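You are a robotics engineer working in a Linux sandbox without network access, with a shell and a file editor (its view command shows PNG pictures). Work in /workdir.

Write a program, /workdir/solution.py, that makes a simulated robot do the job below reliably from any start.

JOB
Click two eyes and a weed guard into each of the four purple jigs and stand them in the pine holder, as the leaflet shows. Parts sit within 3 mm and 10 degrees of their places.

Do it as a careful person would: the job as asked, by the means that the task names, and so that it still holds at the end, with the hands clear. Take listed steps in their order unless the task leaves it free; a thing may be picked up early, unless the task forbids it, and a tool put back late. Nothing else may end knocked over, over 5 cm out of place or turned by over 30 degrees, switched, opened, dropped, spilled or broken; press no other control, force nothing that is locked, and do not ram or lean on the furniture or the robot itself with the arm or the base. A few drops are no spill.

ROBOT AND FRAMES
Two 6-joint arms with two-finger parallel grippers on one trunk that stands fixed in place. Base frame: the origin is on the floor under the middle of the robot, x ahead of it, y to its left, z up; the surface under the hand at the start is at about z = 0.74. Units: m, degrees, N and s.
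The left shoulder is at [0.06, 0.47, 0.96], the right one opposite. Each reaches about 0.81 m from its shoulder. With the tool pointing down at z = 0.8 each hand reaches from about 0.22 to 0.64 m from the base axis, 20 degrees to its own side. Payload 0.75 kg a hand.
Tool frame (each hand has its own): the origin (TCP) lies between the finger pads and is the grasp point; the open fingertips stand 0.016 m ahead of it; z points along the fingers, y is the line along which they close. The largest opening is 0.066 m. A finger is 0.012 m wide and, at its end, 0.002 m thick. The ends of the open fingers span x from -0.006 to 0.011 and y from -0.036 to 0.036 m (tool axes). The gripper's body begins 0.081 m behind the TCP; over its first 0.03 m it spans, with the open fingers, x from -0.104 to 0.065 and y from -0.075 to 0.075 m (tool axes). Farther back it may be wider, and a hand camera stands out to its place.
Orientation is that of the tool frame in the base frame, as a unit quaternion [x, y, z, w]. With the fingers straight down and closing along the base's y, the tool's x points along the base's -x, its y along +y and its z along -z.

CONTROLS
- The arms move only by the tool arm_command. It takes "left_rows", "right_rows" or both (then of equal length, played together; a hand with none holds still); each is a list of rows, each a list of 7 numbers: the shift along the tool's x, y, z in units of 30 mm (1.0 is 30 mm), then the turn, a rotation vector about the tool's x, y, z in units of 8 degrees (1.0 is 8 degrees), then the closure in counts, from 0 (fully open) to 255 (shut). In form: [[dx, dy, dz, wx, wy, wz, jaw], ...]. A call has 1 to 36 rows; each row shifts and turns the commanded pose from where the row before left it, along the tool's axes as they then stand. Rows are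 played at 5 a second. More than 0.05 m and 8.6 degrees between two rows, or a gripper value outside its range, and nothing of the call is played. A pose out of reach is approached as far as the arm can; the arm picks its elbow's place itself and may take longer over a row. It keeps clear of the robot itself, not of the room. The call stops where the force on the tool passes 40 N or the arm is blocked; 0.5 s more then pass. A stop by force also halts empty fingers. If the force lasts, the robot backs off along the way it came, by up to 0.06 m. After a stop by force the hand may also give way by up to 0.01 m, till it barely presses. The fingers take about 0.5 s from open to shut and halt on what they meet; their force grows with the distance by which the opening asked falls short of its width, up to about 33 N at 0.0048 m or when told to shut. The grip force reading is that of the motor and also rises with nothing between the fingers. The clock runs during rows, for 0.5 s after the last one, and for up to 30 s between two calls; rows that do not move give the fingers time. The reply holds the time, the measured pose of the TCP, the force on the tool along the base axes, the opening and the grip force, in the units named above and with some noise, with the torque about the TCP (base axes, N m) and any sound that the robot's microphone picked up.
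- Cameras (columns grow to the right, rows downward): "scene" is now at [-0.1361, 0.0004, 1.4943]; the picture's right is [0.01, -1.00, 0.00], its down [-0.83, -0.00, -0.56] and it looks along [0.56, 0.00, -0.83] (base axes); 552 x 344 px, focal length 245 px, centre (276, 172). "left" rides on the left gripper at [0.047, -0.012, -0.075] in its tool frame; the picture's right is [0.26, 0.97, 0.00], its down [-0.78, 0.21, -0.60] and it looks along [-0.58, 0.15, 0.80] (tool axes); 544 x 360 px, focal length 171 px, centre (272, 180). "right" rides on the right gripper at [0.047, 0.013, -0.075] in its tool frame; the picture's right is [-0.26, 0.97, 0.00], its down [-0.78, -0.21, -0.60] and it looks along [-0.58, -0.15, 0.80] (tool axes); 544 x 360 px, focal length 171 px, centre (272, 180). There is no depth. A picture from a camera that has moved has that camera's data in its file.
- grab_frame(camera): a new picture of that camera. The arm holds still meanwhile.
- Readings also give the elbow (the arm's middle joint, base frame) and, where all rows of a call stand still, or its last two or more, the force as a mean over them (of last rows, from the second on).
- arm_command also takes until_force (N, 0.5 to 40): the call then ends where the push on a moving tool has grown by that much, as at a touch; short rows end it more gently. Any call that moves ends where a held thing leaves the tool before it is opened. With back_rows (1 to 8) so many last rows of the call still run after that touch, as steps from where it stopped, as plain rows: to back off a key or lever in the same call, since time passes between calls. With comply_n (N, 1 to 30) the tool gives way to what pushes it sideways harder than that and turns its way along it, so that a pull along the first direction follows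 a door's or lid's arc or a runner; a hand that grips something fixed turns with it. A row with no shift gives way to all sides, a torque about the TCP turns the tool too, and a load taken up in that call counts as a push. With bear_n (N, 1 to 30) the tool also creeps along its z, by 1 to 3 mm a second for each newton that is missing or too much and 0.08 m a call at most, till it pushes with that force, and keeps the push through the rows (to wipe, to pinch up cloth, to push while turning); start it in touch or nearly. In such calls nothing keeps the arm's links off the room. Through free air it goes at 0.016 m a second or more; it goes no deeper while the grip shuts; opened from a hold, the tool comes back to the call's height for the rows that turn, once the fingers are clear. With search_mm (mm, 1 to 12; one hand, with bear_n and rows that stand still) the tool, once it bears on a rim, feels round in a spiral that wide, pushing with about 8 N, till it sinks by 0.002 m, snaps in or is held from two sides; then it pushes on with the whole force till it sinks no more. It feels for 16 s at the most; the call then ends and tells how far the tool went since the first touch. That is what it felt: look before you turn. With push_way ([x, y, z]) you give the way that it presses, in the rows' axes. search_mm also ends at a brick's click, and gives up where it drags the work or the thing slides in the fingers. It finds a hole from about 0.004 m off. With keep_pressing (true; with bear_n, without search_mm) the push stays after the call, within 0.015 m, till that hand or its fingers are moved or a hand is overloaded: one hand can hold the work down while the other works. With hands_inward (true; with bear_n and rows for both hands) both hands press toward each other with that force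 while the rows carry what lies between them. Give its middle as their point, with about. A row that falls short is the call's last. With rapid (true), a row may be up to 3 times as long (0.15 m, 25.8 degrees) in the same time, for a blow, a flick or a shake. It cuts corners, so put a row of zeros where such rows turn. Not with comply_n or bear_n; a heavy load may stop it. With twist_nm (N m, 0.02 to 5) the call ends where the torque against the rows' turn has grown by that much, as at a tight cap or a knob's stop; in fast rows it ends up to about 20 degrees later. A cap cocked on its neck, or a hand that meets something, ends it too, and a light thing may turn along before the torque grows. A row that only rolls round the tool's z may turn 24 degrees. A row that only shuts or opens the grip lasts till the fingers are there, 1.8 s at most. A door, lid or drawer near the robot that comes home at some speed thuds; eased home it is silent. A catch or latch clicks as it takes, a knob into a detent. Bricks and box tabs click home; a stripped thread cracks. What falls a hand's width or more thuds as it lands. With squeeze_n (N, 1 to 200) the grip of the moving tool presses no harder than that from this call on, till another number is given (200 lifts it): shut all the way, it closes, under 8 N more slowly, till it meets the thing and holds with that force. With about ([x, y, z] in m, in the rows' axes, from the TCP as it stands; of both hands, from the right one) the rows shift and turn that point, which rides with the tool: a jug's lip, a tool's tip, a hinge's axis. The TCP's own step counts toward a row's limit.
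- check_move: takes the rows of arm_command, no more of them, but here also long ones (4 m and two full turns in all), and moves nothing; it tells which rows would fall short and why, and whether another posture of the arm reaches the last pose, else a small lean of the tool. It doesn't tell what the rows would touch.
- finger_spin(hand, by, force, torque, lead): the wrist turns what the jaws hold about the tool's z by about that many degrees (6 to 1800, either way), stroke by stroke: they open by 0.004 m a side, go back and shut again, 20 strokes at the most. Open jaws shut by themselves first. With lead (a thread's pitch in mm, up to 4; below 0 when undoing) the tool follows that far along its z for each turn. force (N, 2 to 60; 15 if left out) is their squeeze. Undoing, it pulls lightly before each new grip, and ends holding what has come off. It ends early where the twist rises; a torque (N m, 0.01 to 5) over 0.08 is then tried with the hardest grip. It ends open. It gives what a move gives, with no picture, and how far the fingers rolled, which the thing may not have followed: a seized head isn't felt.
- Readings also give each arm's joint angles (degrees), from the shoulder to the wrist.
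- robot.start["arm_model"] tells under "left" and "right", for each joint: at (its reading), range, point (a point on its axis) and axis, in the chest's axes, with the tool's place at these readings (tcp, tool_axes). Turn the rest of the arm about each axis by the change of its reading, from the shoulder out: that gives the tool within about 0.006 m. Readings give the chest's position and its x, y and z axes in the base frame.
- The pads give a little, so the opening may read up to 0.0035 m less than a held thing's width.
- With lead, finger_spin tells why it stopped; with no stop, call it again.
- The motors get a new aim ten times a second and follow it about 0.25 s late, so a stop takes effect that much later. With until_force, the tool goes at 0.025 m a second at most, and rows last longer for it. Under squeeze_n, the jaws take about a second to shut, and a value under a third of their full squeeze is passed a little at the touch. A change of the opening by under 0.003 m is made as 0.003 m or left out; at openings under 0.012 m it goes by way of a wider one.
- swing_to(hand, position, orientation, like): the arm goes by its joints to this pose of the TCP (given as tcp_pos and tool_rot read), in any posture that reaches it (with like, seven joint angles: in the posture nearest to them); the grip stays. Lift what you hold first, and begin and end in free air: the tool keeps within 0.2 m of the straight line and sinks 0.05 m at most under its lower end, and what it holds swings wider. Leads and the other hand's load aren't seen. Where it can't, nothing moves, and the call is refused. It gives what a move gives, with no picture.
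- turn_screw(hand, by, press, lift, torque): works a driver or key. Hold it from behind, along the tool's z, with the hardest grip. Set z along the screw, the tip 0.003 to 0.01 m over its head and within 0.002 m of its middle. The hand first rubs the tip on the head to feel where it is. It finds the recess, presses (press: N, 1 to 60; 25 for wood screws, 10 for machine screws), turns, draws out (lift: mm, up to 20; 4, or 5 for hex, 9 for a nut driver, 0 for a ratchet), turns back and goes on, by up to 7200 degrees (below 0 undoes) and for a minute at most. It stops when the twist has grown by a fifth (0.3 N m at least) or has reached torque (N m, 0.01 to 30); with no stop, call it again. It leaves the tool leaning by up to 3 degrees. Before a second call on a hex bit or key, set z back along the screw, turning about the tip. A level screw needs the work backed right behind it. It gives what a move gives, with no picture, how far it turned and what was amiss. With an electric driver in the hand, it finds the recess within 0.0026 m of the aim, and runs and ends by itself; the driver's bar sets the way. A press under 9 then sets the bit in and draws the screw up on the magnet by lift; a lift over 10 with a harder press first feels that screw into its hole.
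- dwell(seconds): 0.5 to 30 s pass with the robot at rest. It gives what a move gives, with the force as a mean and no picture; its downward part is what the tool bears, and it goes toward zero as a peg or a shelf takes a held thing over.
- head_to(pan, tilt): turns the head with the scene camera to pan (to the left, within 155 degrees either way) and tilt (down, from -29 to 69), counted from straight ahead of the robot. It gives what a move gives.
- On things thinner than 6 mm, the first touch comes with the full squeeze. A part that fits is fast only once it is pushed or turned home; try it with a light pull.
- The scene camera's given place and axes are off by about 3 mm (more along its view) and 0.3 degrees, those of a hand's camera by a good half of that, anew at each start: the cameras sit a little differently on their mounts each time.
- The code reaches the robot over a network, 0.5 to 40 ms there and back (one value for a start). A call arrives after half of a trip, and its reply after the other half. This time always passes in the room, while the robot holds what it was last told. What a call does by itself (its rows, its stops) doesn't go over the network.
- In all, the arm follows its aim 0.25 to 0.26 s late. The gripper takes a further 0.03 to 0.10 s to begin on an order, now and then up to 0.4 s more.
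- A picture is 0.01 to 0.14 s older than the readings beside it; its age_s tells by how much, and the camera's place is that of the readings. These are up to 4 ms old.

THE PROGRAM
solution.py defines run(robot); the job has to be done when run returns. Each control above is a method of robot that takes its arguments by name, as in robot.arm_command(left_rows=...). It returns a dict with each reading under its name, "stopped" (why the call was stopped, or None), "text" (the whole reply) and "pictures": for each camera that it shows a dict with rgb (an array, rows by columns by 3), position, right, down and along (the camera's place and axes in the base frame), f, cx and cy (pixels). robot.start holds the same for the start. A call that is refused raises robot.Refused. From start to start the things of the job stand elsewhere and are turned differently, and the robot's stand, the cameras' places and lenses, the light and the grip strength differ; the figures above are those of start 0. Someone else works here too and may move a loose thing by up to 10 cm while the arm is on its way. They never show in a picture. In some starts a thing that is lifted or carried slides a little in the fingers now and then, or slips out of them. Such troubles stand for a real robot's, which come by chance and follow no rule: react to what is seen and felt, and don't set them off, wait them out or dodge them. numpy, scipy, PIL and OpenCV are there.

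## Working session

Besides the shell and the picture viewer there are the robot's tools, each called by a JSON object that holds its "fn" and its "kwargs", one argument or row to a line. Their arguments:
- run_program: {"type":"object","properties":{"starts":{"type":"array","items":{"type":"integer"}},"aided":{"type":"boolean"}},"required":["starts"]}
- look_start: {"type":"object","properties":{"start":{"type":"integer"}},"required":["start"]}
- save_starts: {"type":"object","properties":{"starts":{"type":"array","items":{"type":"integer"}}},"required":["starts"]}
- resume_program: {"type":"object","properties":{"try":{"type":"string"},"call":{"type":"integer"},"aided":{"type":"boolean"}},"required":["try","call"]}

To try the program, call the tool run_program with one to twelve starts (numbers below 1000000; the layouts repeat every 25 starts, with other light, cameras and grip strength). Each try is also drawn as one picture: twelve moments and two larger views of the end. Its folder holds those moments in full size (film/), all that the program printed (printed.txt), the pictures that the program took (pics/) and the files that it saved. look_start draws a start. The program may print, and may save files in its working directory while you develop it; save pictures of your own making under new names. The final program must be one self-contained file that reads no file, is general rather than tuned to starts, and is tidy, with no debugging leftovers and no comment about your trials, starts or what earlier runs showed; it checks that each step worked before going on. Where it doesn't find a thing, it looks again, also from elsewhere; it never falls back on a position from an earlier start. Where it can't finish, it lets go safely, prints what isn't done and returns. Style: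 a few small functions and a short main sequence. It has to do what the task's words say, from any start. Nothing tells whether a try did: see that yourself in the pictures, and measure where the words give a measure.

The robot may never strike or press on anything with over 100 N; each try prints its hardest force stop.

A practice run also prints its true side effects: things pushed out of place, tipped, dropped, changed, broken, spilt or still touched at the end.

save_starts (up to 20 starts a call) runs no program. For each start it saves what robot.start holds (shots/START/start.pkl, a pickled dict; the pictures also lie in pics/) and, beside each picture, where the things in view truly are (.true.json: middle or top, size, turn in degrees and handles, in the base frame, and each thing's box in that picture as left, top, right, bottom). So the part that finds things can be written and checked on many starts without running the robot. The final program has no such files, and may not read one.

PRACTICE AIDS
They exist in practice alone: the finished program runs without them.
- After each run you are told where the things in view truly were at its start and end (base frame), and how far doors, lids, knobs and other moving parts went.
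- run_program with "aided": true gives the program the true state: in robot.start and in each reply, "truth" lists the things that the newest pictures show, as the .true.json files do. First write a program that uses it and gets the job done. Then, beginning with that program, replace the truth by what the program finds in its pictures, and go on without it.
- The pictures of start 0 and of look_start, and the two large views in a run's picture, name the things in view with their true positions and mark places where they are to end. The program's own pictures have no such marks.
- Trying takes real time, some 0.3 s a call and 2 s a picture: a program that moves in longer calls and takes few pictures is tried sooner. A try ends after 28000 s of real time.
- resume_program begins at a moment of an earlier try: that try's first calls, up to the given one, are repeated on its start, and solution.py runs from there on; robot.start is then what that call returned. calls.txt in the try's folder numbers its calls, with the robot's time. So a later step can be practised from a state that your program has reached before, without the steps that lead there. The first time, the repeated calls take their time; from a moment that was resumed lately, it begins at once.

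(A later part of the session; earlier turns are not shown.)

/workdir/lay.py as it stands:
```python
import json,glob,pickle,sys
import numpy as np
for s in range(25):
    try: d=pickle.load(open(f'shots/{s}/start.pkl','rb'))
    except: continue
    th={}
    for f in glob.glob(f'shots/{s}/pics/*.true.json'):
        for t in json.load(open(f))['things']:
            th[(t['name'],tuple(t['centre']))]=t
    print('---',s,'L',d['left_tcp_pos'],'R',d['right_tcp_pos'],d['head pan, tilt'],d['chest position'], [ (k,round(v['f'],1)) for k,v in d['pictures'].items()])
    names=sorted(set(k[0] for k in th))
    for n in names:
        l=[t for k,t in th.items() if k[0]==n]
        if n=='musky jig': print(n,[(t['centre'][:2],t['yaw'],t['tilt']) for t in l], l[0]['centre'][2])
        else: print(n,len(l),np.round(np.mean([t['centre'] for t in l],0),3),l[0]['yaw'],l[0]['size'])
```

View /workdir/pics/sc.png

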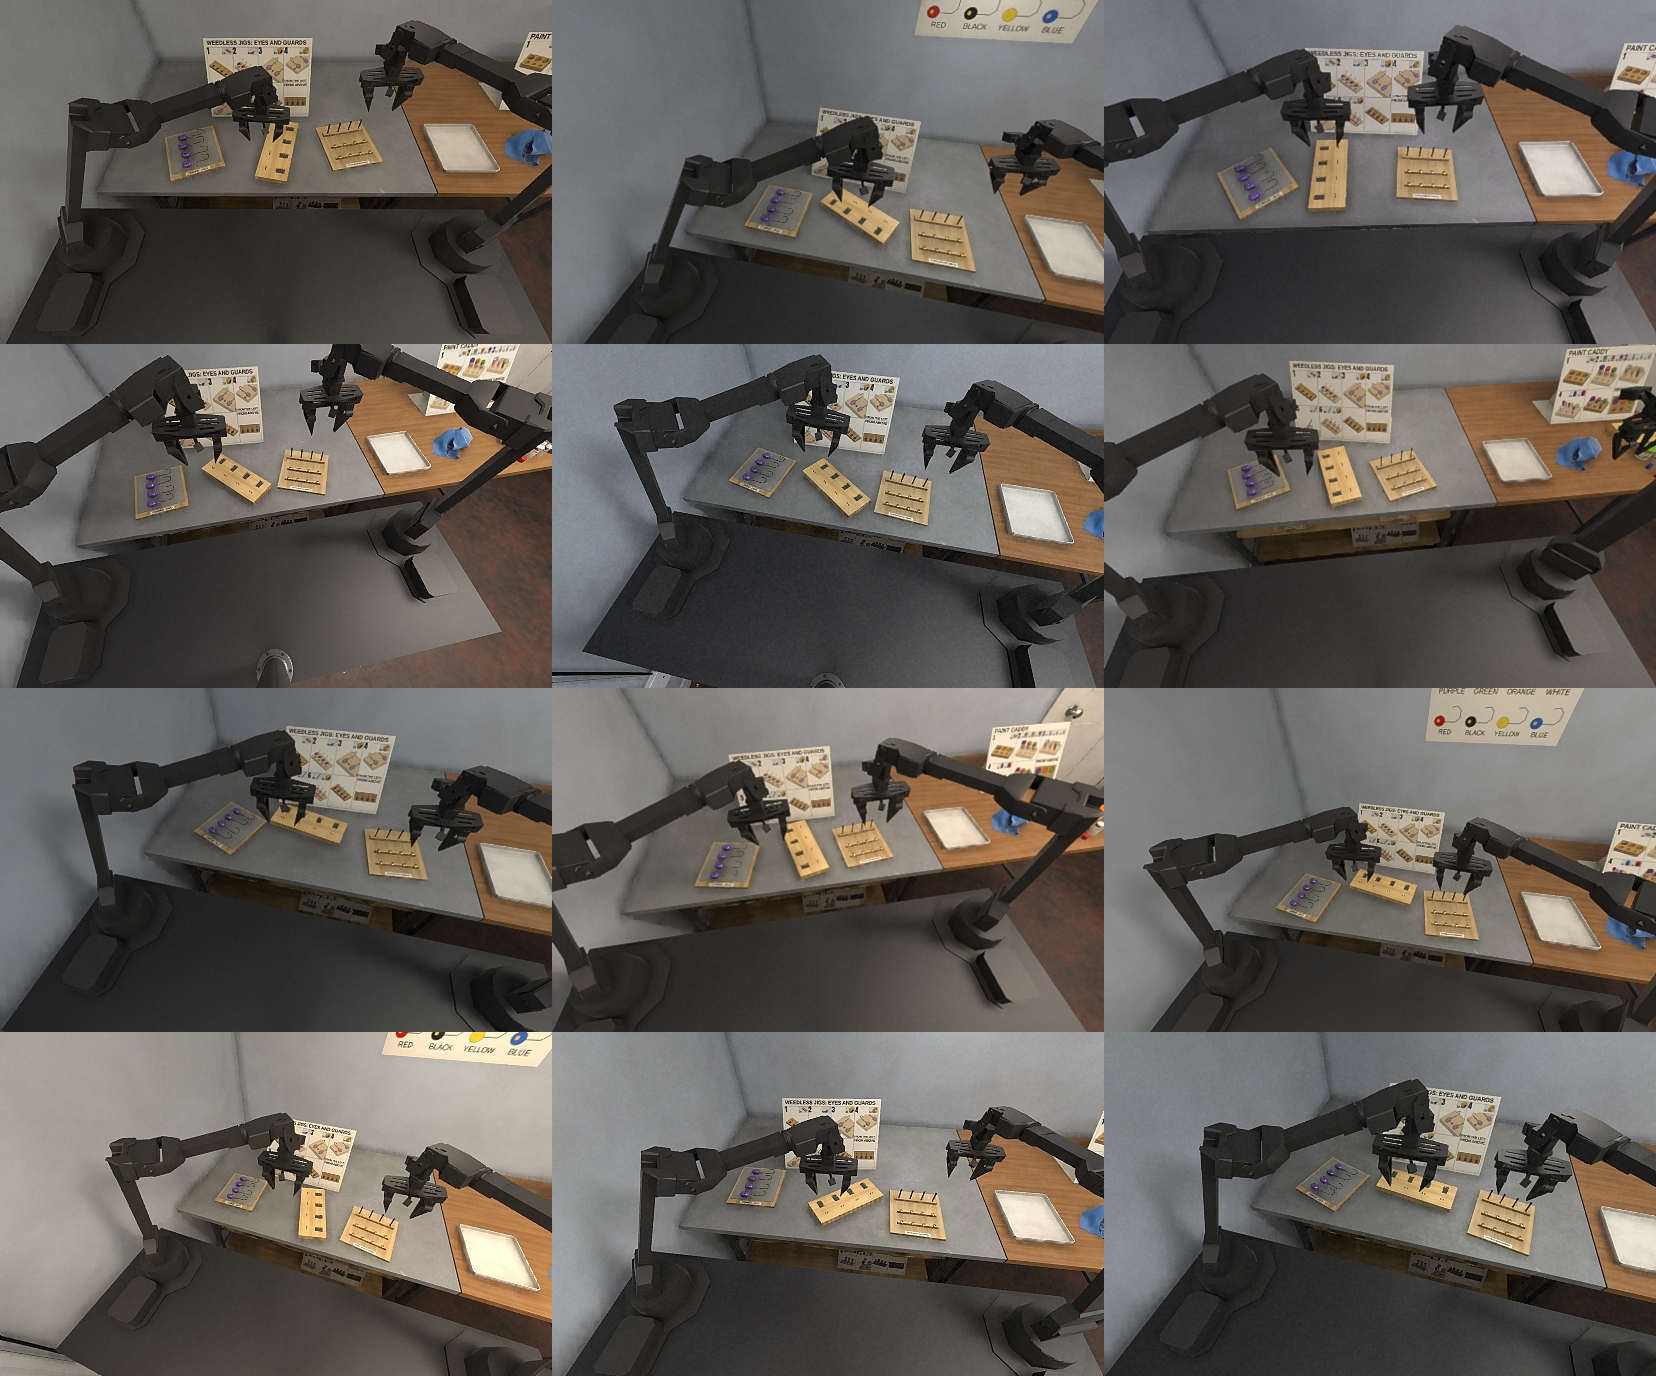

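```bash
cd /workdir; python3 lay.py | tail -28; python3 -c "
import pickle,numpy as np
d=pickle.load(open('shots/0/start.pkl','rb'));p=d['pictures']['scene']
for u,v in [(207,117),(309,117)]:
    r=p['along']+p['right']*(u-p['cx'])/p['f']+p['down']*(v-p['cy'])/p['f']
    print(p['position']+r*(0.74-p['position'][2])/r[2])
from PIL import Image
Image.fromarray(p['rgb']).crop((150,20,420,200)).resize((1350,900),Image.LANCZOS).save('pics/a.png')
"
```

```text
long weed guard 4 [ 0.538 -0.22   0.785] -87.0 [0.007, 0.007, 0.054]
musky jig [([0.378, 0.354], -88.0, 90), ([0.421, 0.349], -93.0, 90), ([0.471, 0.355], -86.0, 90), ([0.515, 0.35], -91.0, 90)] 0.764
pine jig holder 1 [0.495 0.13  0.756] 171.0 [0.29, 0.115, 0.032]
stem eye 7 [ 0.436 -0.216  0.763] -87.0 [0.013, 0.013, 0.011]
--- 21 L [0.3313, 0.1258, 1.0153] R [0.3754, -0.1838, 0.982] [16.9, 58.0] [-0.0, 0.0001, 0.96] [('scene', 215.4), ('right', 171.4), ('left', 171.4)]
long weed guard 3 [ 0.603 -0.186  0.785] -95.0 [0.007, 0.007, 0.054]
musky jig [([0.488, 0.387], -107.0, 90), ([0.527, 0.369], -112.0, 90), ([0.576, 0.358], -105.0, 90), ([0.615, 0.339], -110.0, 90)] 0.764
pine jig holder 1 [0.534 0.051 0.756] -23.0 [0.29, 0.115, 0.032]
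stem eye 8 [ 0.504 -0.2    0.763] -95.0 [0.013, 0.013, 0.011]
--- 22 L [0.3383, 0.104, 1.0145] R [0.4268, -0.3058, 0.9807] [14.9, 53.5] [0.0, -0.0001, 0.9601] [('scene', 241.0), ('right', 171.4), ('left', 171.4)]
eye and guard board 1 [ 0.554 -0.255  0.752] -78.0 [0.2, 0.22, 0.024]
long weed guard 3 [ 0.617 -0.265  0.785] -78.0 [0.007, 0.007, 0.054]
musky jig [([0.501, 0.269], -77.0, 90), ([0.545, 0.272], -82.0, 90), ([0.593, 0.286], -75.0, 90), ([0.636, 0.29], -80.0, 90)] 0.764
pine jig holder 1 [0.531 0.029 0.756] -18.0 [0.29, 0.115, 0.032]
stem eye 7 [ 0.515 -0.272  0.763] -78.0 [0.013, 0.013, 0.011]
--- 23 L [0.2791, 0.08, 1.0733] R [0.3471, -0.2333, 1.0171] [2.0, 37.2] [0.0001, 0.0, 0.96] [('scene', 234.8), ('right', 171.4), ('left', 171.4)]
eye and guard board 1 [ 0.552 -0.281  0.752] -76.0 [0.2, 0.22, 0.024]
long weed guard 4 [ 0.61  -0.267  0.785] -76.0 [0.007, 0.007, 0.054]
musky jig [([0.485, 0.378], -88.0, 90), ([0.529, 0.373], -93.0, 90), ([0.578, 0.378], -86.0, 90), ([0.622, 0.373], -91.0, 90)] 0.764
pine jig holder 1 [0.501 0.039 0.756] 76.0 [0.29, 0.115, 0.032]
stem eye 4 [ 0.489 -0.296  0.763] -76.0 [0.013, 0.013, 0.011]
--- 24 L [0.2796, 0.0785, 1.0521] R [0.3473, -0.2339, 1.08] [5.8, 51.1] [0.0, 0.0001, 0.96] [('scene', 241.2), ('right', 171.4), ('left', 171.4)]
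eye and guard board 1 [ 0.504 -0.239  0.752] -113.0 [0.2, 0.22, 0.024]
jig board 1 [0.488 0.33  0.747] -82.0 [0.2, 0.22, 0.015]
long weed guard 1 [ 0.585 -0.201  0.785] -113.0 [0.007, 0.007, 0.054]
musky jig [([0.429, 0.321], -80.0, 90), ([0.472, 0.322], -85.0, 90), ([0.521, 0.334], -78.0, 90), ([0.564, 0.335], -83.0, 90)] 0.764
pine jig holder 1 [0.532 0.054 0.756] -151.0 [0.29, 0.115, 0.032]
stem eye 3 [ 0.443 -0.264  0.763] -113.0 [0.013, 0.013, 0.011]
[0.65843021 0.30586093 0.74      ]
[ 0.6609223 -0.1391539  0.74     ]
```

View /workdir/pics/a.png

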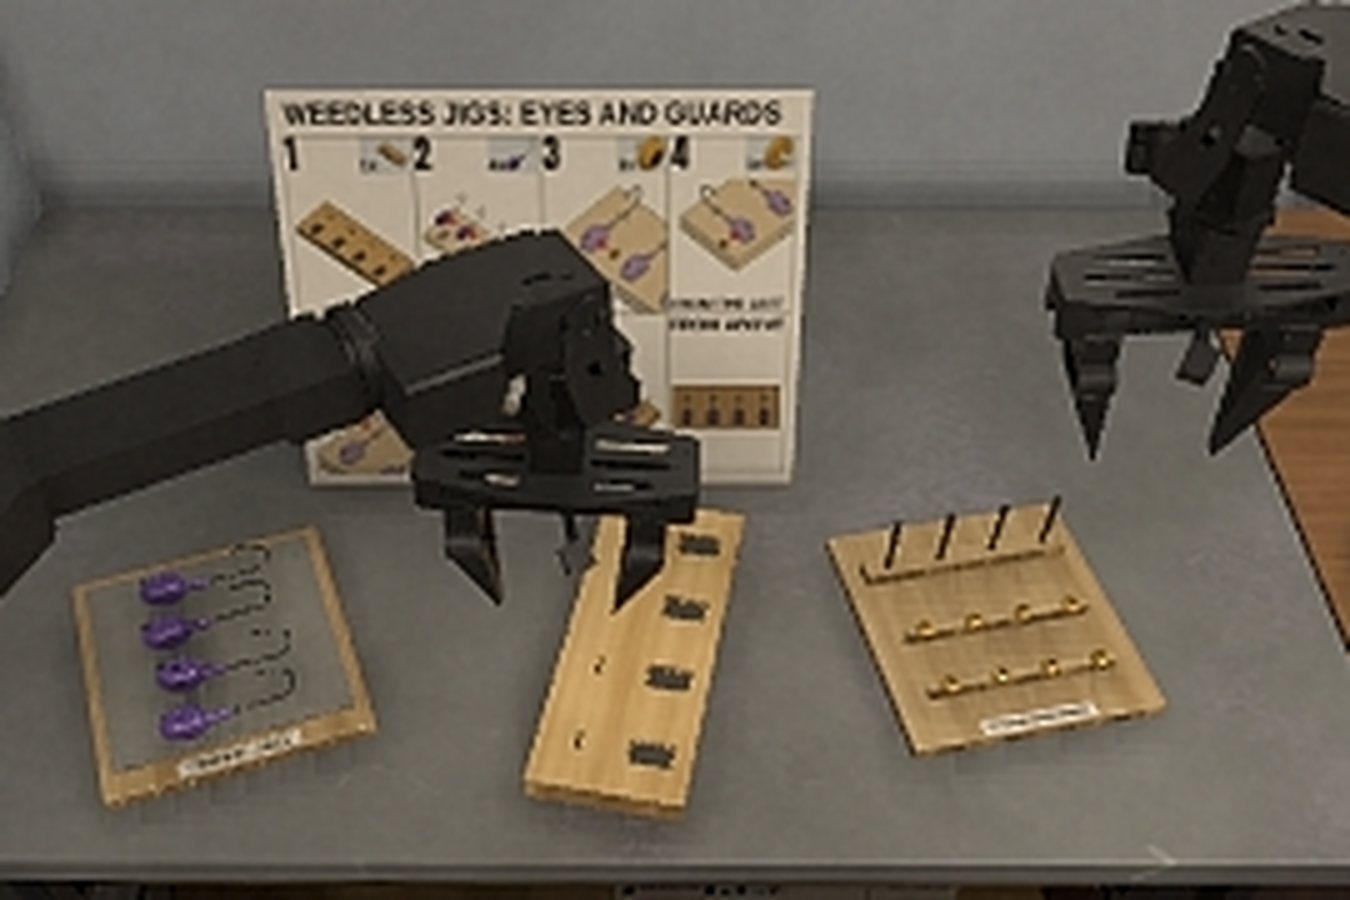

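```bash
cd /workdir; cat > solution.py <<'E'
import numpy as np, pickle
from scipy.spatial.transform import Rotation as Rot
DOWN=Rot.from_quat([0,1,0,0])
def ori(yaw=0,pitch=0):
    return Rot.from_euler('z',yaw,degrees=True)*Rot.from_euler('y',-pitch,degrees=True)*DOWN
def run(robot):
    def go(h,p,R,snap=True):
        try:
            r=robot.swing_to(hand=h,position=list(p),orientation=list(R.as_quat()))
        except robot.Refused as e:
            print('refused',e); return
        print(p,R.as_quat().round(3),r['text'])
        if snap:
            r=robot.grab_frame(camera=h); print(list(r.keys()))
    go('right',(0.35,-0.4,1.0),ori(),False)
    for z in (0.99,0.87):
        for y in (0.22,0.12,0.02,-0.08)[::1 if z>0.9 else -1]:
            go('left',(0.63 if z>0.9 else 0.615,y,z),ori(-8,55))
    go('left',(0.45,0.1,0.95),ori(0,0))
    go('left',(0.42,-0.02,0.81),ori(0,0))
    go('left',(0.42,-0.02,0.81),ori(-60,0))
    go('left',(0.42,0.32,0.86),ori(0,0))
    go('left',(0.42,0.34,0.80),ori(0,0))
    go('left',(0.45,0.34,0.80),ori(-70,0))
    go('left',(0.35,0.45,0.95),ori(0,0),False)
    go('right',(0.46,-0.28,0.87),ori(0,0))
    go('right',(0.434,-0.272,0.80),ori(0,0))
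    go('right',(0.52,-0.287,0.83),ori(0,20))
    go('right',(0.35,-0.45,0.95),ori(0,0),False)
    robot.grab_frame(camera='scene')
E
```

```text
(no output)
```

{"fn": "run_program", "kwargs": {
  "starts": [0],
  "aided": true
}}

```text
start 0: the program ran to its end; ended at 24 s after 34 calls; force stops 0; side effects: none; picture: runs/004_start0/film.png
truly, at the start (base frame, m): pine jig holder middle [0.471, -0.002, 0.756], turned -11.0 degrees; musky jig middle [0.408, 0.306, 0.764], turned -68.0 degrees; musky jig middle [0.45, 0.317, 0.764], turned -73.0 degrees; musky jig middle [0.495, 0.339, 0.764], turned -66.0 degrees; musky jig middle [0.537, 0.349, 0.764], turned -71.0 degrees; stem eye middle [0.425, -0.233, 0.763], turned -78.0 degrees; stem eye middle [0.479, -0.221, 0.763], turned -78.0 degrees; stem eye middle [0.434, -0.272, 0.763], turned -78.0 degrees; stem eye middle [0.488, -0.26, 0.763], turned -78.0 degrees; long weed guard middle [0.556, -0.244, 0.785], turned -78.0 degrees; stem eye middle [0.442, -0.311, 0.763], turned -78.0 degrees; stem eye middle [0.496, -0.3, 0.763], turned -78.0 degrees; long weed guard middle [0.565, -0.287, 0.785], turned -78.0 degrees; stem eye middle [0.451, -0.35, 0.763], turned -78.0 degrees; stem eye middle [0.505, -0.339, 0.763], turned -78.0 degrees; long weed guard middle [0.574, -0.33, 0.785], turned -78.0 degrees
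truly, at the end (base frame, m): pine jig holder middle [0.471, -0.002, 0.756], turned -11.0 degrees; musky jig middle [0.408, 0.306, 0.764], turned -68.0 degrees; musky jig middle [0.45, 0.317, 0.764], turned -73.0 degrees; musky jig middle [0.495, 0.339, 0.764], turned -66.0 degrees; musky jig middle [0.537, 0.349, 0.764], turned -71.0 degrees; stem eye middle [0.425, -0.233, 0.763], turned -78.0 degrees; long weed guard middle [0.546, -0.201, 0.785], turned -78.0 degrees; long weed guard middle [0.556, -0.244, 0.785], turned -78.0 degrees; jig board middle [0.464, 0.328, 0.747], turned -70.0 degrees; eye and guard board middle [0.502, -0.278, 0.752], turned -78.0 degrees; towel tray middle [0.485, -0.707, 0.751], turned -90.0 degrees
.0, 0.0], [0.0, 0.0, 1.0]]
head pan, tilt: [0.3, 56.1]
['stopped', 'text', 'taken', 'truth', 'pictures']
(0.434, -0.272, 0.8) [0. 1. 0. 0.] time: 21.4
left_tcp_pos: [0.3507, 0.4487, 0.9417]
left_tool_rot: [0.005, 1.0, 0.003, -0.012]
left_ft_force: [8.9, -0.1, -1.3]
left_moment: [-0.06, -0.18, 0.03]
left_width: 0.0659
left_grip_force: 0.0
left_joint angles: [4.3, -6.9, 0.0, 121.3, -0.2, 67.1, 3.8]
left_elbow: [0.0829, 0.4678, 1.2651]
right_tcp_pos: [0.4342, -0.273, 0.7996]
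right_tool_rot: [-0.001, 1.0, -0.001, -0.003]
right_ft_force: [1.4, -0.6, 3.9]
right_moment: [-0.09, 0.16, 0.01]
right_width: 0.0659
right_grip_force: 0.1
right_joint angles: [27.7, 28.7, 0.0, 101.9, 0.1, 49.9, 27.5]
right_elbow: [0.234, -0.3789, 1.1941]
chest position: [-0.0, -0.0001, 0.96]
chest axes: [[1.0, 0.0, 0.0], [0.0, 1.0, 0.0], [0.0, 0.0, 1.0]]
head pan, tilt: [0.3, 56.1]
['stopped', 'text', 'taken', 'truth', 'pictures']
(0.52, -0.287, 0.83) [0.    0.985 0.    0.174] time: 22.5
left_tcp_pos: [0.3505, 0.4488, 0.9416]
left_tool_rot: [0.004, 1.0, 0.003, -0.012]
left_ft_force: [8.3, -0.6, -1.8]
left_moment: [-0.06, -0.2, -0.02]
left_width: 0.0659
left_grip_force: 0.0
left_joint angles: [4.3, -6.9, 0.0, 121.3, -0.2, 67.1, 3.8]
left_elbow: [0.0829, 0.4678, 1.2651]
right_tcp_pos: [0.512, -0.2891, 0.8179]
right_tool_rot: [-0.001, 0.988, -0.008, 0.157]
right_ft_force: [-4.6, -2.3, -0.3]
right_moment: [-0.08, 0.2, -0.07]
right_width: 0.0659
right_grip_force: 0.1
right_joint angles: [25.3, 28.7, 0.0, 99.7, -14.3, 36.4, 35.4]
right_elbow: [0.2379, -0.3859, 1.1941]
chest position: [-0.0, -0.0001, 0.96]
chest axes: [[1.0, 0.0, 0.0], [0.0, 1.0, 0.0], [0.0, 0.0, 1.0]]
head pan, tilt: [0.3, 56.1]
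['stopped', 'text', 'taken', 'truth', 'pictures']
(0.35, -0.45, 0.95) [0. 1. 0. 0.] time: 23.9
left_tcp_pos: [0.3499, 0.4487, 0.9417]
left_tool_rot: [0.004, 1.0, 0.003, -0.012]
left_ft_force: [8.6, -1.6, -1.2]
left_moment: [-0.06, -0.18, -0.02]
left_width: 0.0659
left_grip_force: 0.1
left_joint angles: [4.3, -7.0, 0.0, 121.4, -0.2, 67.1, 3.8]
left_elbow: [0.0829, 0.4678, 1.2651]
right_tcp_pos: [0.3511, -0.4494, 0.9417]
right_tool_rot: [-0.001, 1.0, -0.001, -0.01]
right_ft_force: [9.3, 1.6, -0.7]
right_moment: [-0.06, -0.26, -0.02]
right_width: 0.0659
right_grip_force: 0.1
right_joint angles: [4.1, -6.9, 0.0, 121.3, 0.0, 66.9, 3.9]
right_elbow: [0.0829, -0.4679, 1.265]
chest position: [-0.0, -0.0001, 0.96]
chest axes: [[1.0, -0.0001, 0.0], [0.0001, 1.0, 0.0], [0.0, 0.0, 1.0]]
head pan, tilt: [0.3, 56.1]
```

```bash
cd /workdir; ls runs/004_start0 runs/004_start0/*/; cat runs/004_start0/calls.txt | head; grep -A2 '^(' runs/004_start0/printed.txt | grep -v '^--'; cat > mont.py <<'E'
import sys
from PIL import Image
def mont(files,out,cols=2,scale=1.5,rot=True,crop=None):
    ims=[Image.open(f).convert('RGB') for f in files]
    if crop: ims=[m.crop(crop) for m in ims]
    if rot: ims=[m.rotate(180) for m in ims]
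    w,h=int(ims[0].width*scale),int(ims[0].height*scale)
    W=Image.new('RGB',(w*cols,h*((len(ims)+cols-1)//cols)))
    for i,m in enumerate(ims): W.paste(m.resize((w,h),Image.LANCZOS),((i%cols)*w,(i//cols)*h))
    W.save(out)
E
python3 -c "
from mont import *;import glob
f=sorted(glob.glob('runs/004_start0/pics/*left.png'));print(f)
mont(f[1:5],'pics/a.png',2,1.7);mont(f[5:9],'pics/b.png',2,1.7)"
```

```text
runs/004_start0:
calls.txt
film
film.png
pics
printed.txt
solution.py

runs/004_start0/film/:
00_0s.png
01_0s.png
02_6s.png
03_6s.png
04_13s.png
05_13s.png
06_19s.png
07_19s.png
08_24s.png
09_24s.png
10_24s.png
11_24s.png

runs/004_start0/pics/:
000_left.json
000_left.png
000_right.json
000_right.png
000_scene.json
000_scene.png
003_left.json
003_left.png
005_left.json
005_left.png
008_left.json
008_left.png
012_left.json
012_left.png
014_left.json
014_left.png
016_left.json
016_left.png
019_left.json
019_left.png
023_left.json
023_left.png
025_left.json
025_left.png
027_left.json
027_left.png
031_right.json
031_right.png
033_right.json
033_right.png
035_right.json
035_right.png
037_scene.json
037_scene.png
1 1.2 s swing_to
2 3.2 s swing_to
3 3.2 s grab_frame
4 4.4 s swing_to
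5 4.4 s grab_frame
6 6.2 s swing_to
7 6.2 s grab_frame
8 7.6 s swing_to
9 7.6 s grab_frame
10 9.0 s swing_to
(0.35, -0.4, 1.0) [0. 1. 0. 0.] time: 1.2
left_tcp_pos: [0.3507, 0.0494, 0.9583]
left_tool_rot: [0.001, 1.0, 0.007, -0.003]
(0.63, 0.22, 0.99) [ 0.062  0.885 -0.032  0.461] time: 3.2
left_tcp_pos: [0.6298, 0.2184, 0.9592]
left_tool_rot: [0.063, 0.897, -0.024, 0.438]
(0.63, 0.12, 0.99) [ 0.062  0.885 -0.032  0.461] time: 4.4
left_tcp_pos: [0.628, 0.1233, 0.9784]
left_tool_rot: [0.066, 0.888, -0.027, 0.453]
(0.63, 0.02, 0.99) [ 0.062  0.885 -0.032  0.461] time: 6.2
left_tcp_pos: [0.6288, 0.0231, 0.9776]
left_tool_rot: [0.065, 0.888, -0.027, 0.454]
(0.615, 0.02, 0.87) [ 0.062  0.885 -0.032  0.461] time: 7.6
left_tcp_pos: [0.612, 0.0268, 0.8279]
left_tool_rot: [0.069, 0.896, -0.013, 0.439]
(0.615, 0.12, 0.87) [ 0.062  0.885 -0.032  0.461] time: 9.0
left_tcp_pos: [0.6103, 0.1224, 0.8366]
left_tool_rot: [0.067, 0.895, -0.019, 0.441]
(0.615, 0.22, 0.87) [ 0.062  0.885 -0.032  0.461] time: 10.2
left_tcp_pos: [0.6111, 0.2209, 0.8416]
left_tool_rot: [0.065, 0.894, -0.021, 0.442]
(0.45, 0.1, 0.95) [0. 1. 0. 0.] time: 12.9
left_tcp_pos: [0.4498, 0.1026, 0.9424]
left_tool_rot: [-0.001, 1.0, 0.007, -0.006]
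(0.42, 0.32, 0.86) [0. 1. 0. 0.] time: 14.8
left_tcp_pos: [0.4158, 0.3196, 0.8452]
left_tool_rot: [0.0, 1.0, 0.009, -0.019]
(0.42, 0.34, 0.8) [0. 1. 0. 0.] time: 15.8
left_tcp_pos: [0.4197, 0.3382, 0.8007]
left_tool_rot: [0.0, 1.0, 0.002, -0.003]
(0.45, 0.34, 0.8) [0.574 0.819 0.    0.   ] time: 17.5
left_tcp_pos: [0.4452, 0.3406, 0.7965]
left_tool_rot: [0.573, 0.82, -0.001, -0.007]
(0.35, 0.45, 0.95) [0. 1. 0. 0.] time: 19.0
left_tcp_pos: [0.3516, 0.4486, 0.9416]
left_tool_rot: [0.006, 1.0, 0.003, -0.011]
(0.46, -0.28, 0.87) [0. 1. 0. 0.] time: 20.4
left_tcp_pos: [0.351, 0.4487, 0.9417]
left_tool_rot: [0.005, 1.0, 0.003, -0.011]
(0.434, -0.272, 0.8) [0. 1. 0. 0.] time: 21.4
left_tcp_pos: [0.3507, 0.4487, 0.9417]
left_tool_rot: [0.005, 1.0, 0.003, -0.012]
(0.52, -0.287, 0.83) [0.    0.985 0.    0.174] time: 22.5
left_tcp_pos: [0.3505, 0.4488, 0.9416]
left_tool_rot: [0.004, 1.0, 0.003, -0.012]
(0.35, -0.45, 0.95) [0. 1. 0. 0.] time: 23.9
left_tcp_pos: [0.3499, 0.4487, 0.9417]
left_tool_rot: [0.004, 1.0, 0.003, -0.012]
['runs/004_start0/pics/000_left.png', 'runs/004_start0/pics/003_left.png', 'runs/004_start0/pics/005_left.png', 'runs/004_start0/pics/008_left.png', 'runs/004_start0/pics/012_left.png', 'runs/004_start0/pics/014_left.png', 'runs/004_start0/pics/016_left.png', 'runs/004_start0/pics/019_left.png', 'runs/004_start0/pics/023_left.png', 'runs/004_start0/pics/025_left.png', 'runs/004_start0/pics/027_left.png']
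```

View /workdir/pics/a.png

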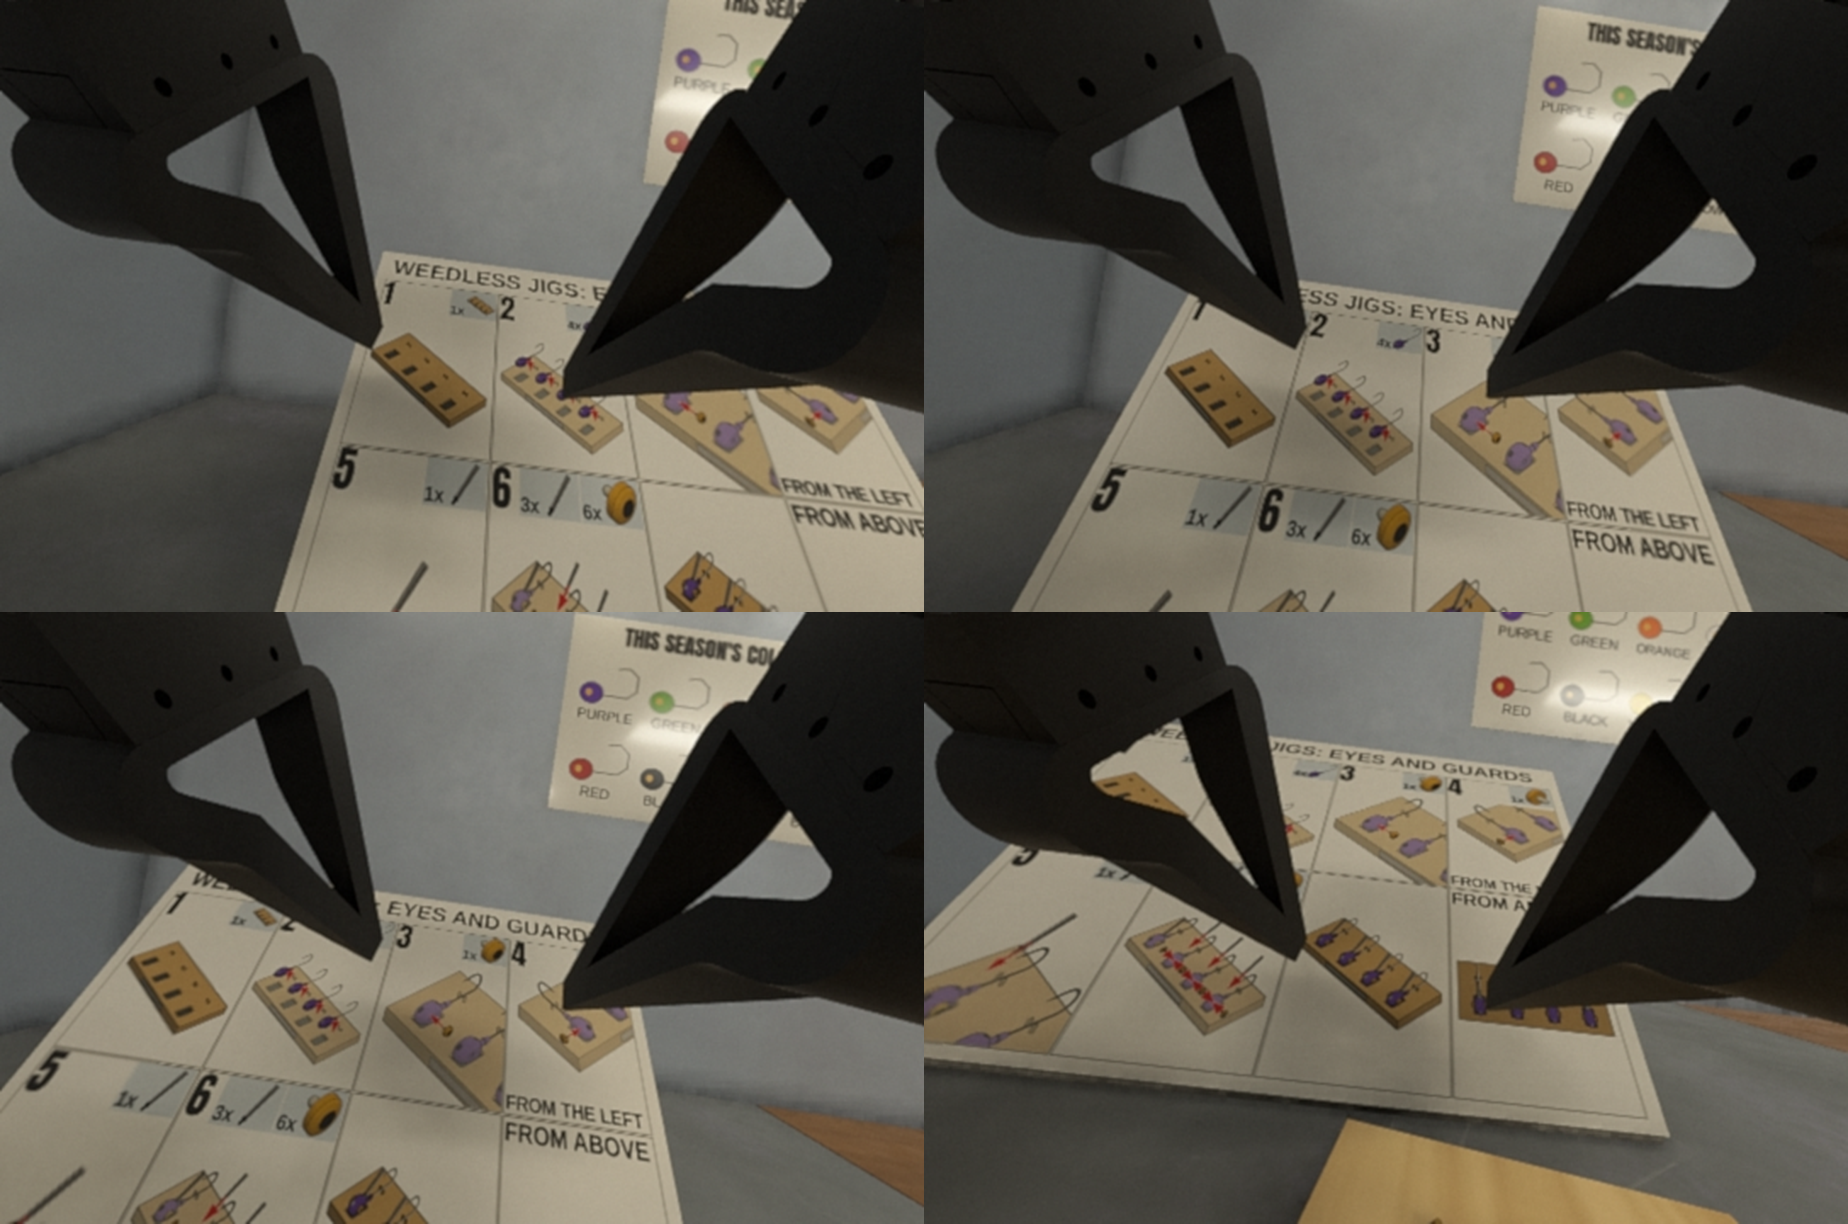

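View /workdir/pics/b.png

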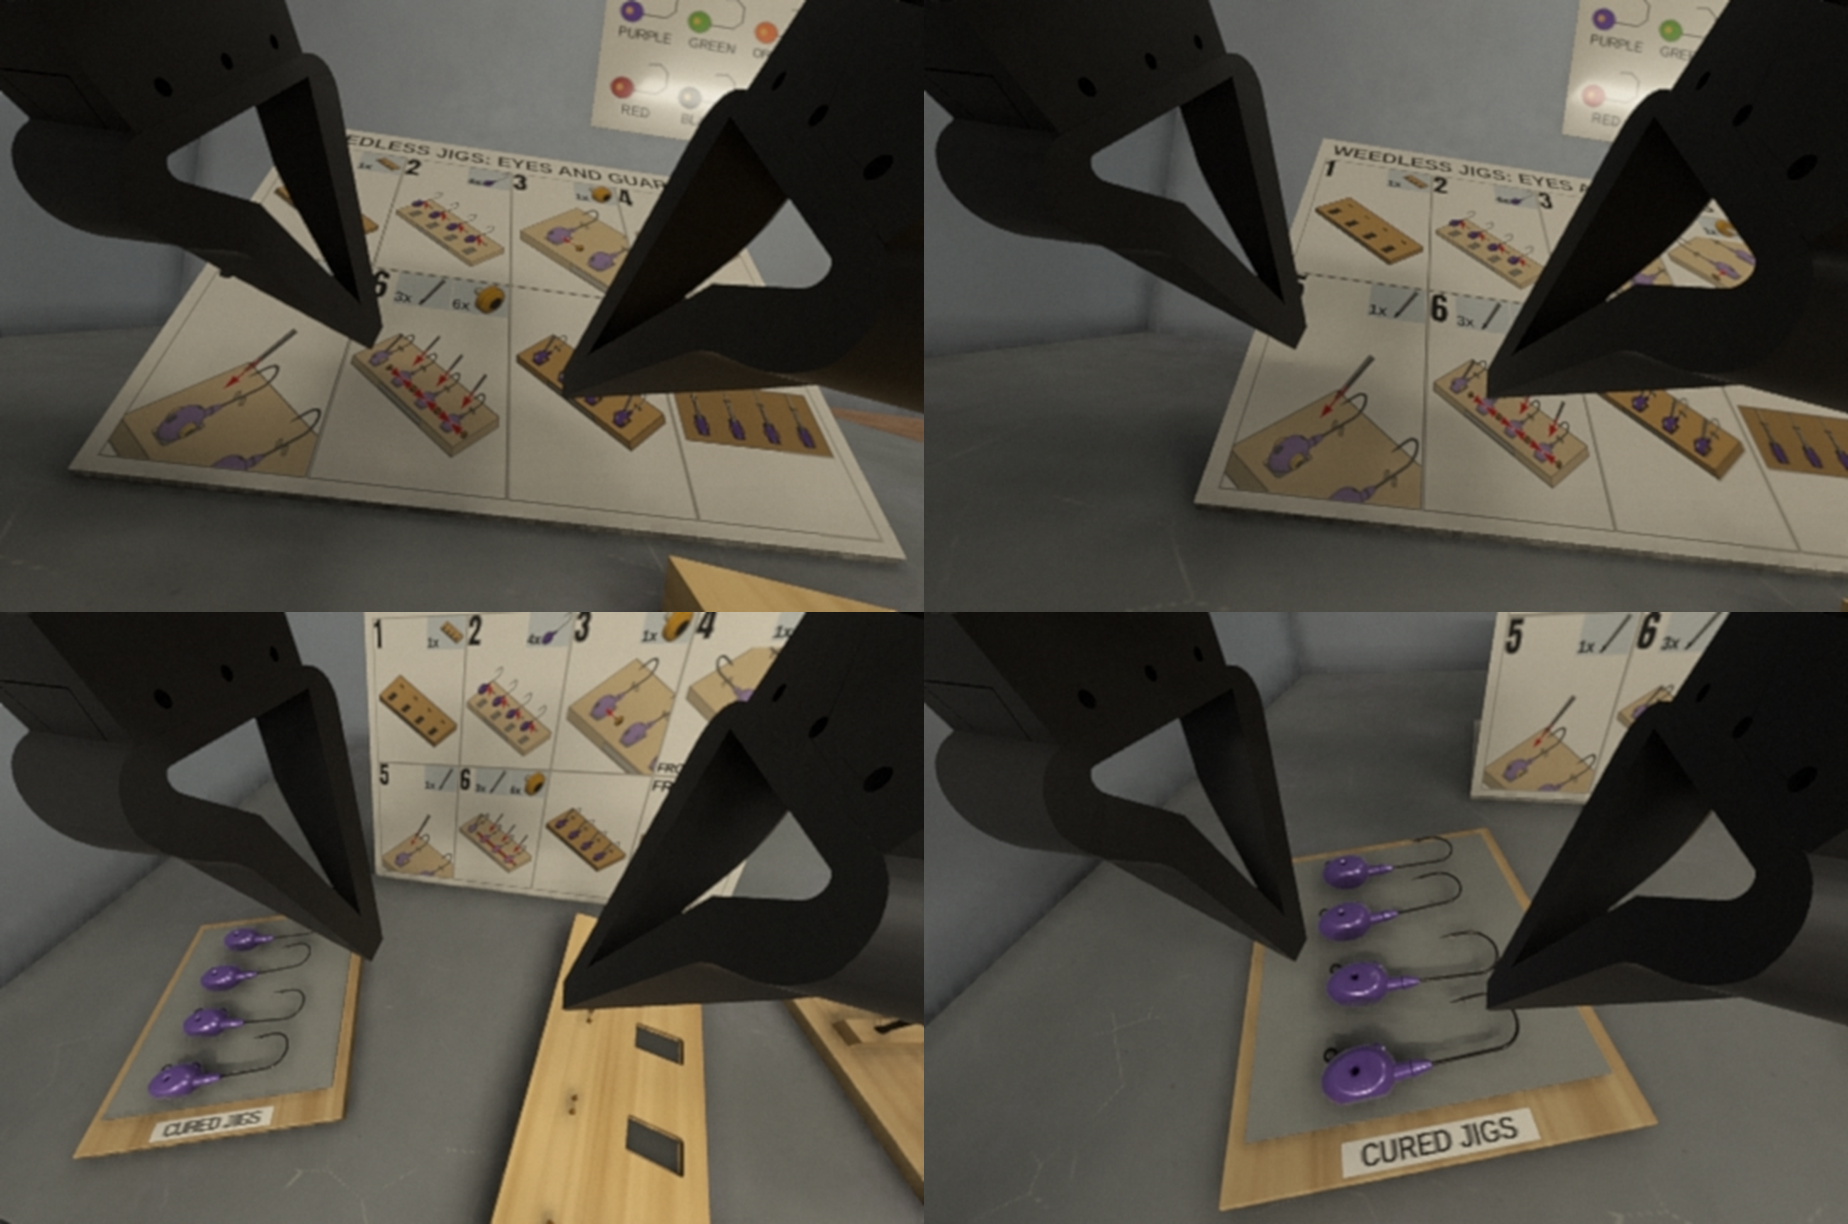

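```bash
cd /workdir; grep refused runs/004_start0/printed.txt; python3 -c "
from mont import *;import glob
d='runs/004_start0/pics/'
mont([d+x+'.png' for x in ['025_left','027_left','033_right','035_right']],'pics/a.png',2,1.7)
"
```

```text
refused it found no way there; nothing moved
refused it found no way there; nothing moved
refused it found no way there; nothing moved
refused it found no way there; nothing moved
```

View /workdir/pics/a.png

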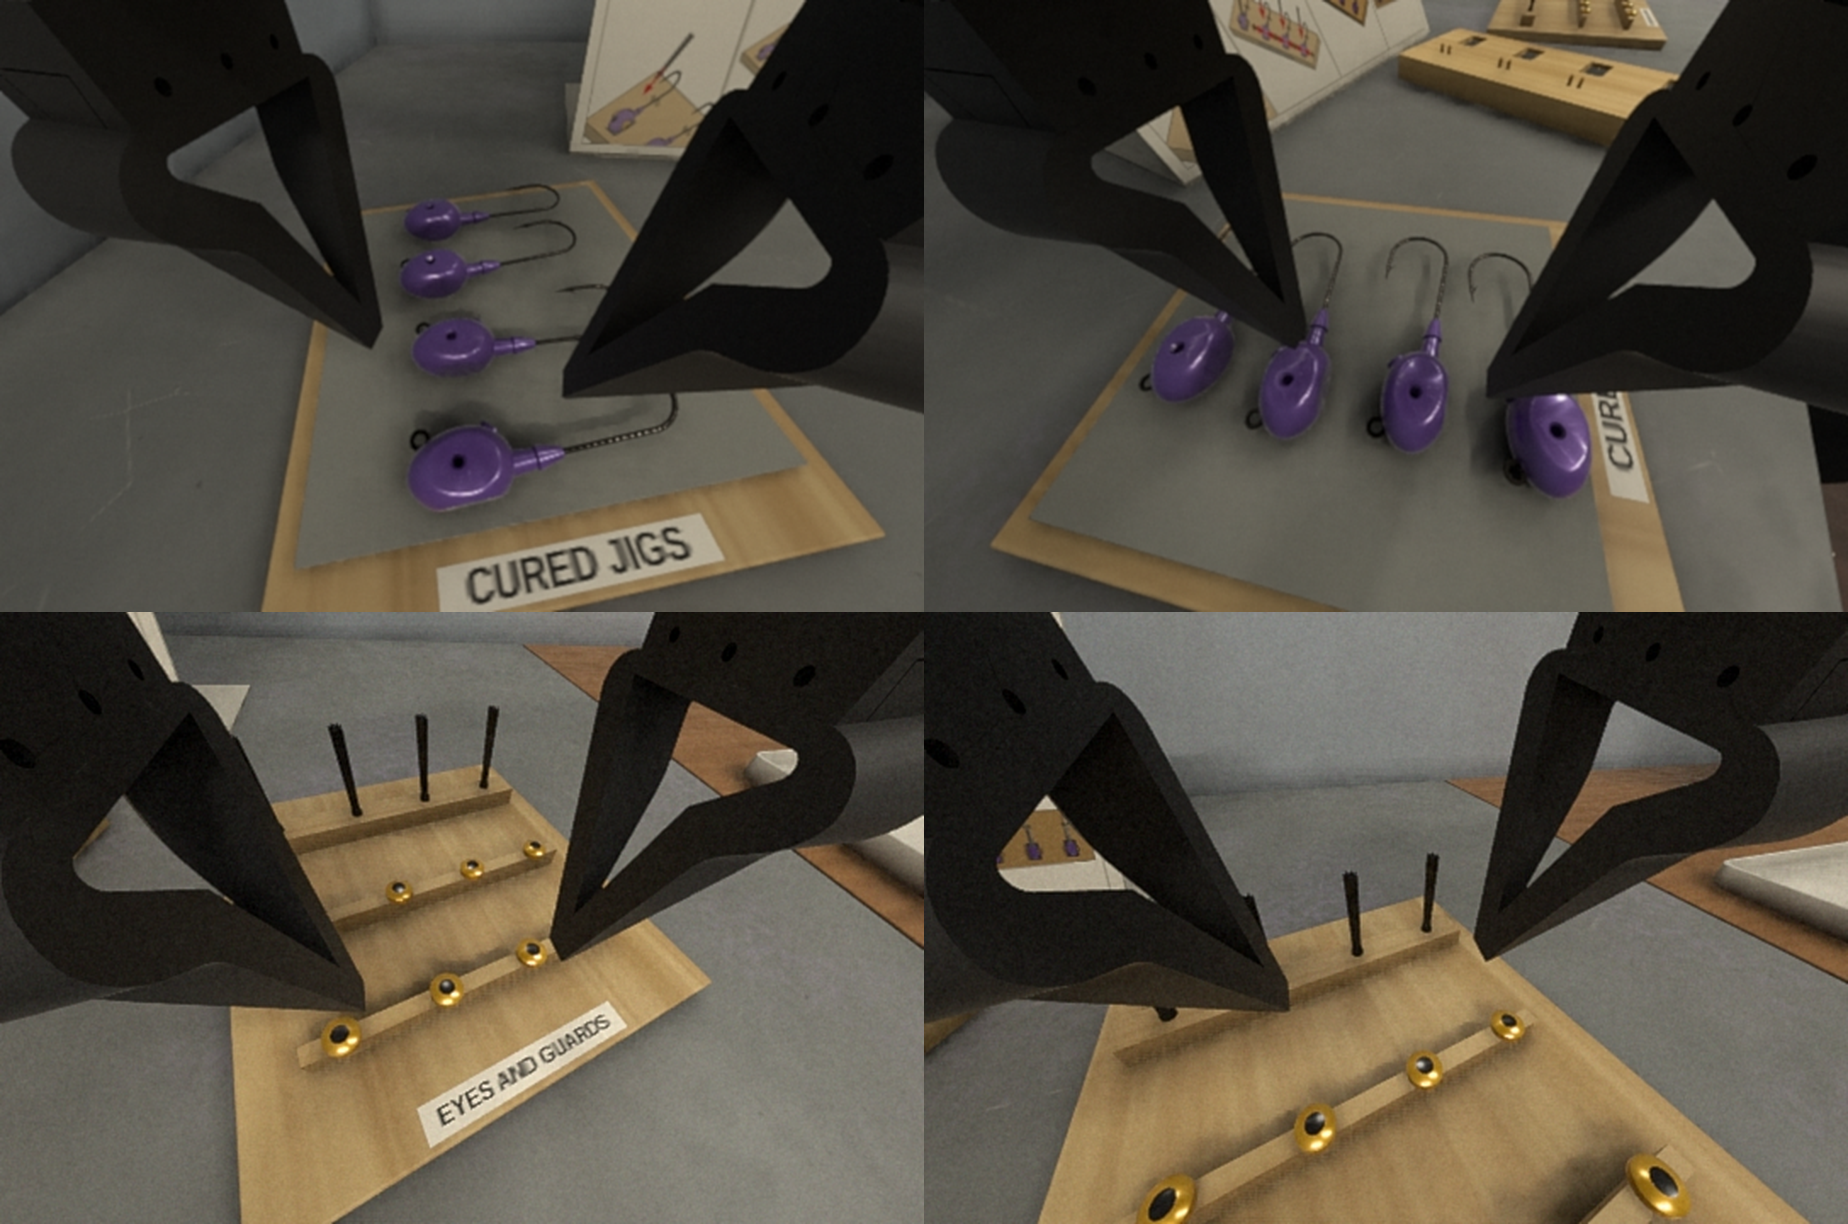

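View /workdir/runs/004_start0/film.png

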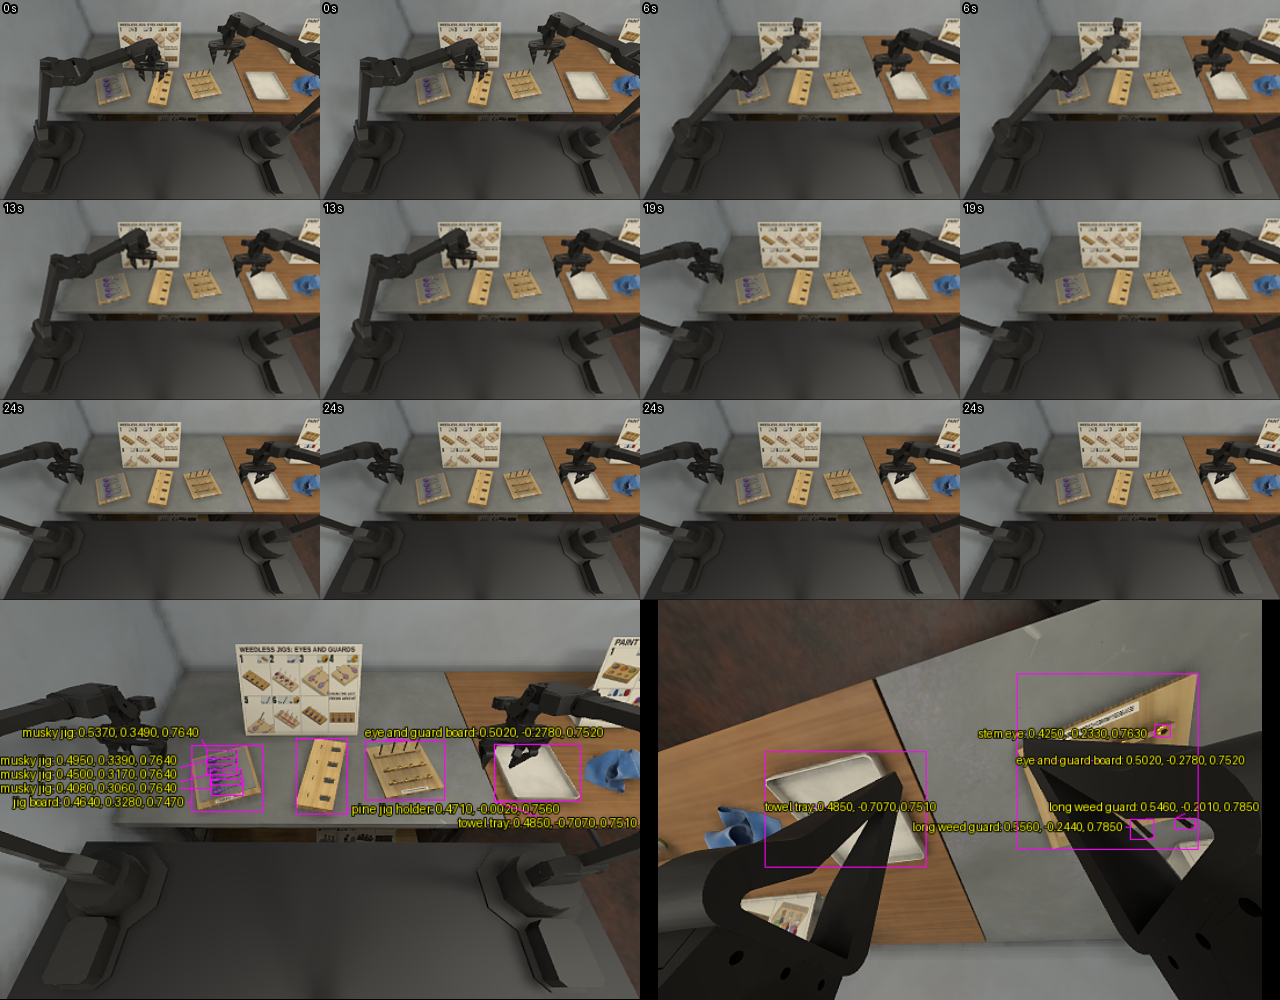

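```bash
cd /workdir; cat > solution.py <<'E'
import numpy as np, pickle, time
from scipy.spatial.transform import Rotation as Rot
DOWN=Rot.from_quat([0,1,0,0])
def ori(yaw=0,pitch=0):
    return Rot.from_euler('z',yaw,degrees=True)*Rot.from_euler('y',-pitch,degrees=True)*DOWN
def run(robot):
    def show(tag,r,h='left'):
        print(tag,r['time'],r[h+'_tcp_pos'],r[h+'_tool_rot'],r[h+'_ft_force'],r[h+'_moment'],r[h+'_joint angles'],r['stopped'],list(r.get('pictures',{}).keys()))
    t=time.time()
    r=robot.swing_to(hand='left',position=[0.4,0.2,0.9],orientation=[0,1,0,0]);show('swing',r)
    print(time.time()-t)
    r=robot.dwell(seconds=2);show('dwell',r)
    for i in range(3):
        t=time.time()
        r=robot.arm_command(left_rows=[[0,0,0,0,0,0,0]]);show('zero',r); print(time.time()-t)
    print(r['text']); print(r.keys())
    for ax in (2,0,1):
      for s in [1]*8+[-1]*12+[1]*4:
        row=[0]*7; row[ax]=s*2/30
        r=robot.arm_command(left_rows=[row]);show(f'ax{ax} {s:+d}',r)
    print(robot.check_move(left_rows=[[0,0,1,0,0,0,0]]))
    print(robot.check_move(left_rows=[[-20,0,1,0,0,0,0]]))
E
```

```text
(no output)
```

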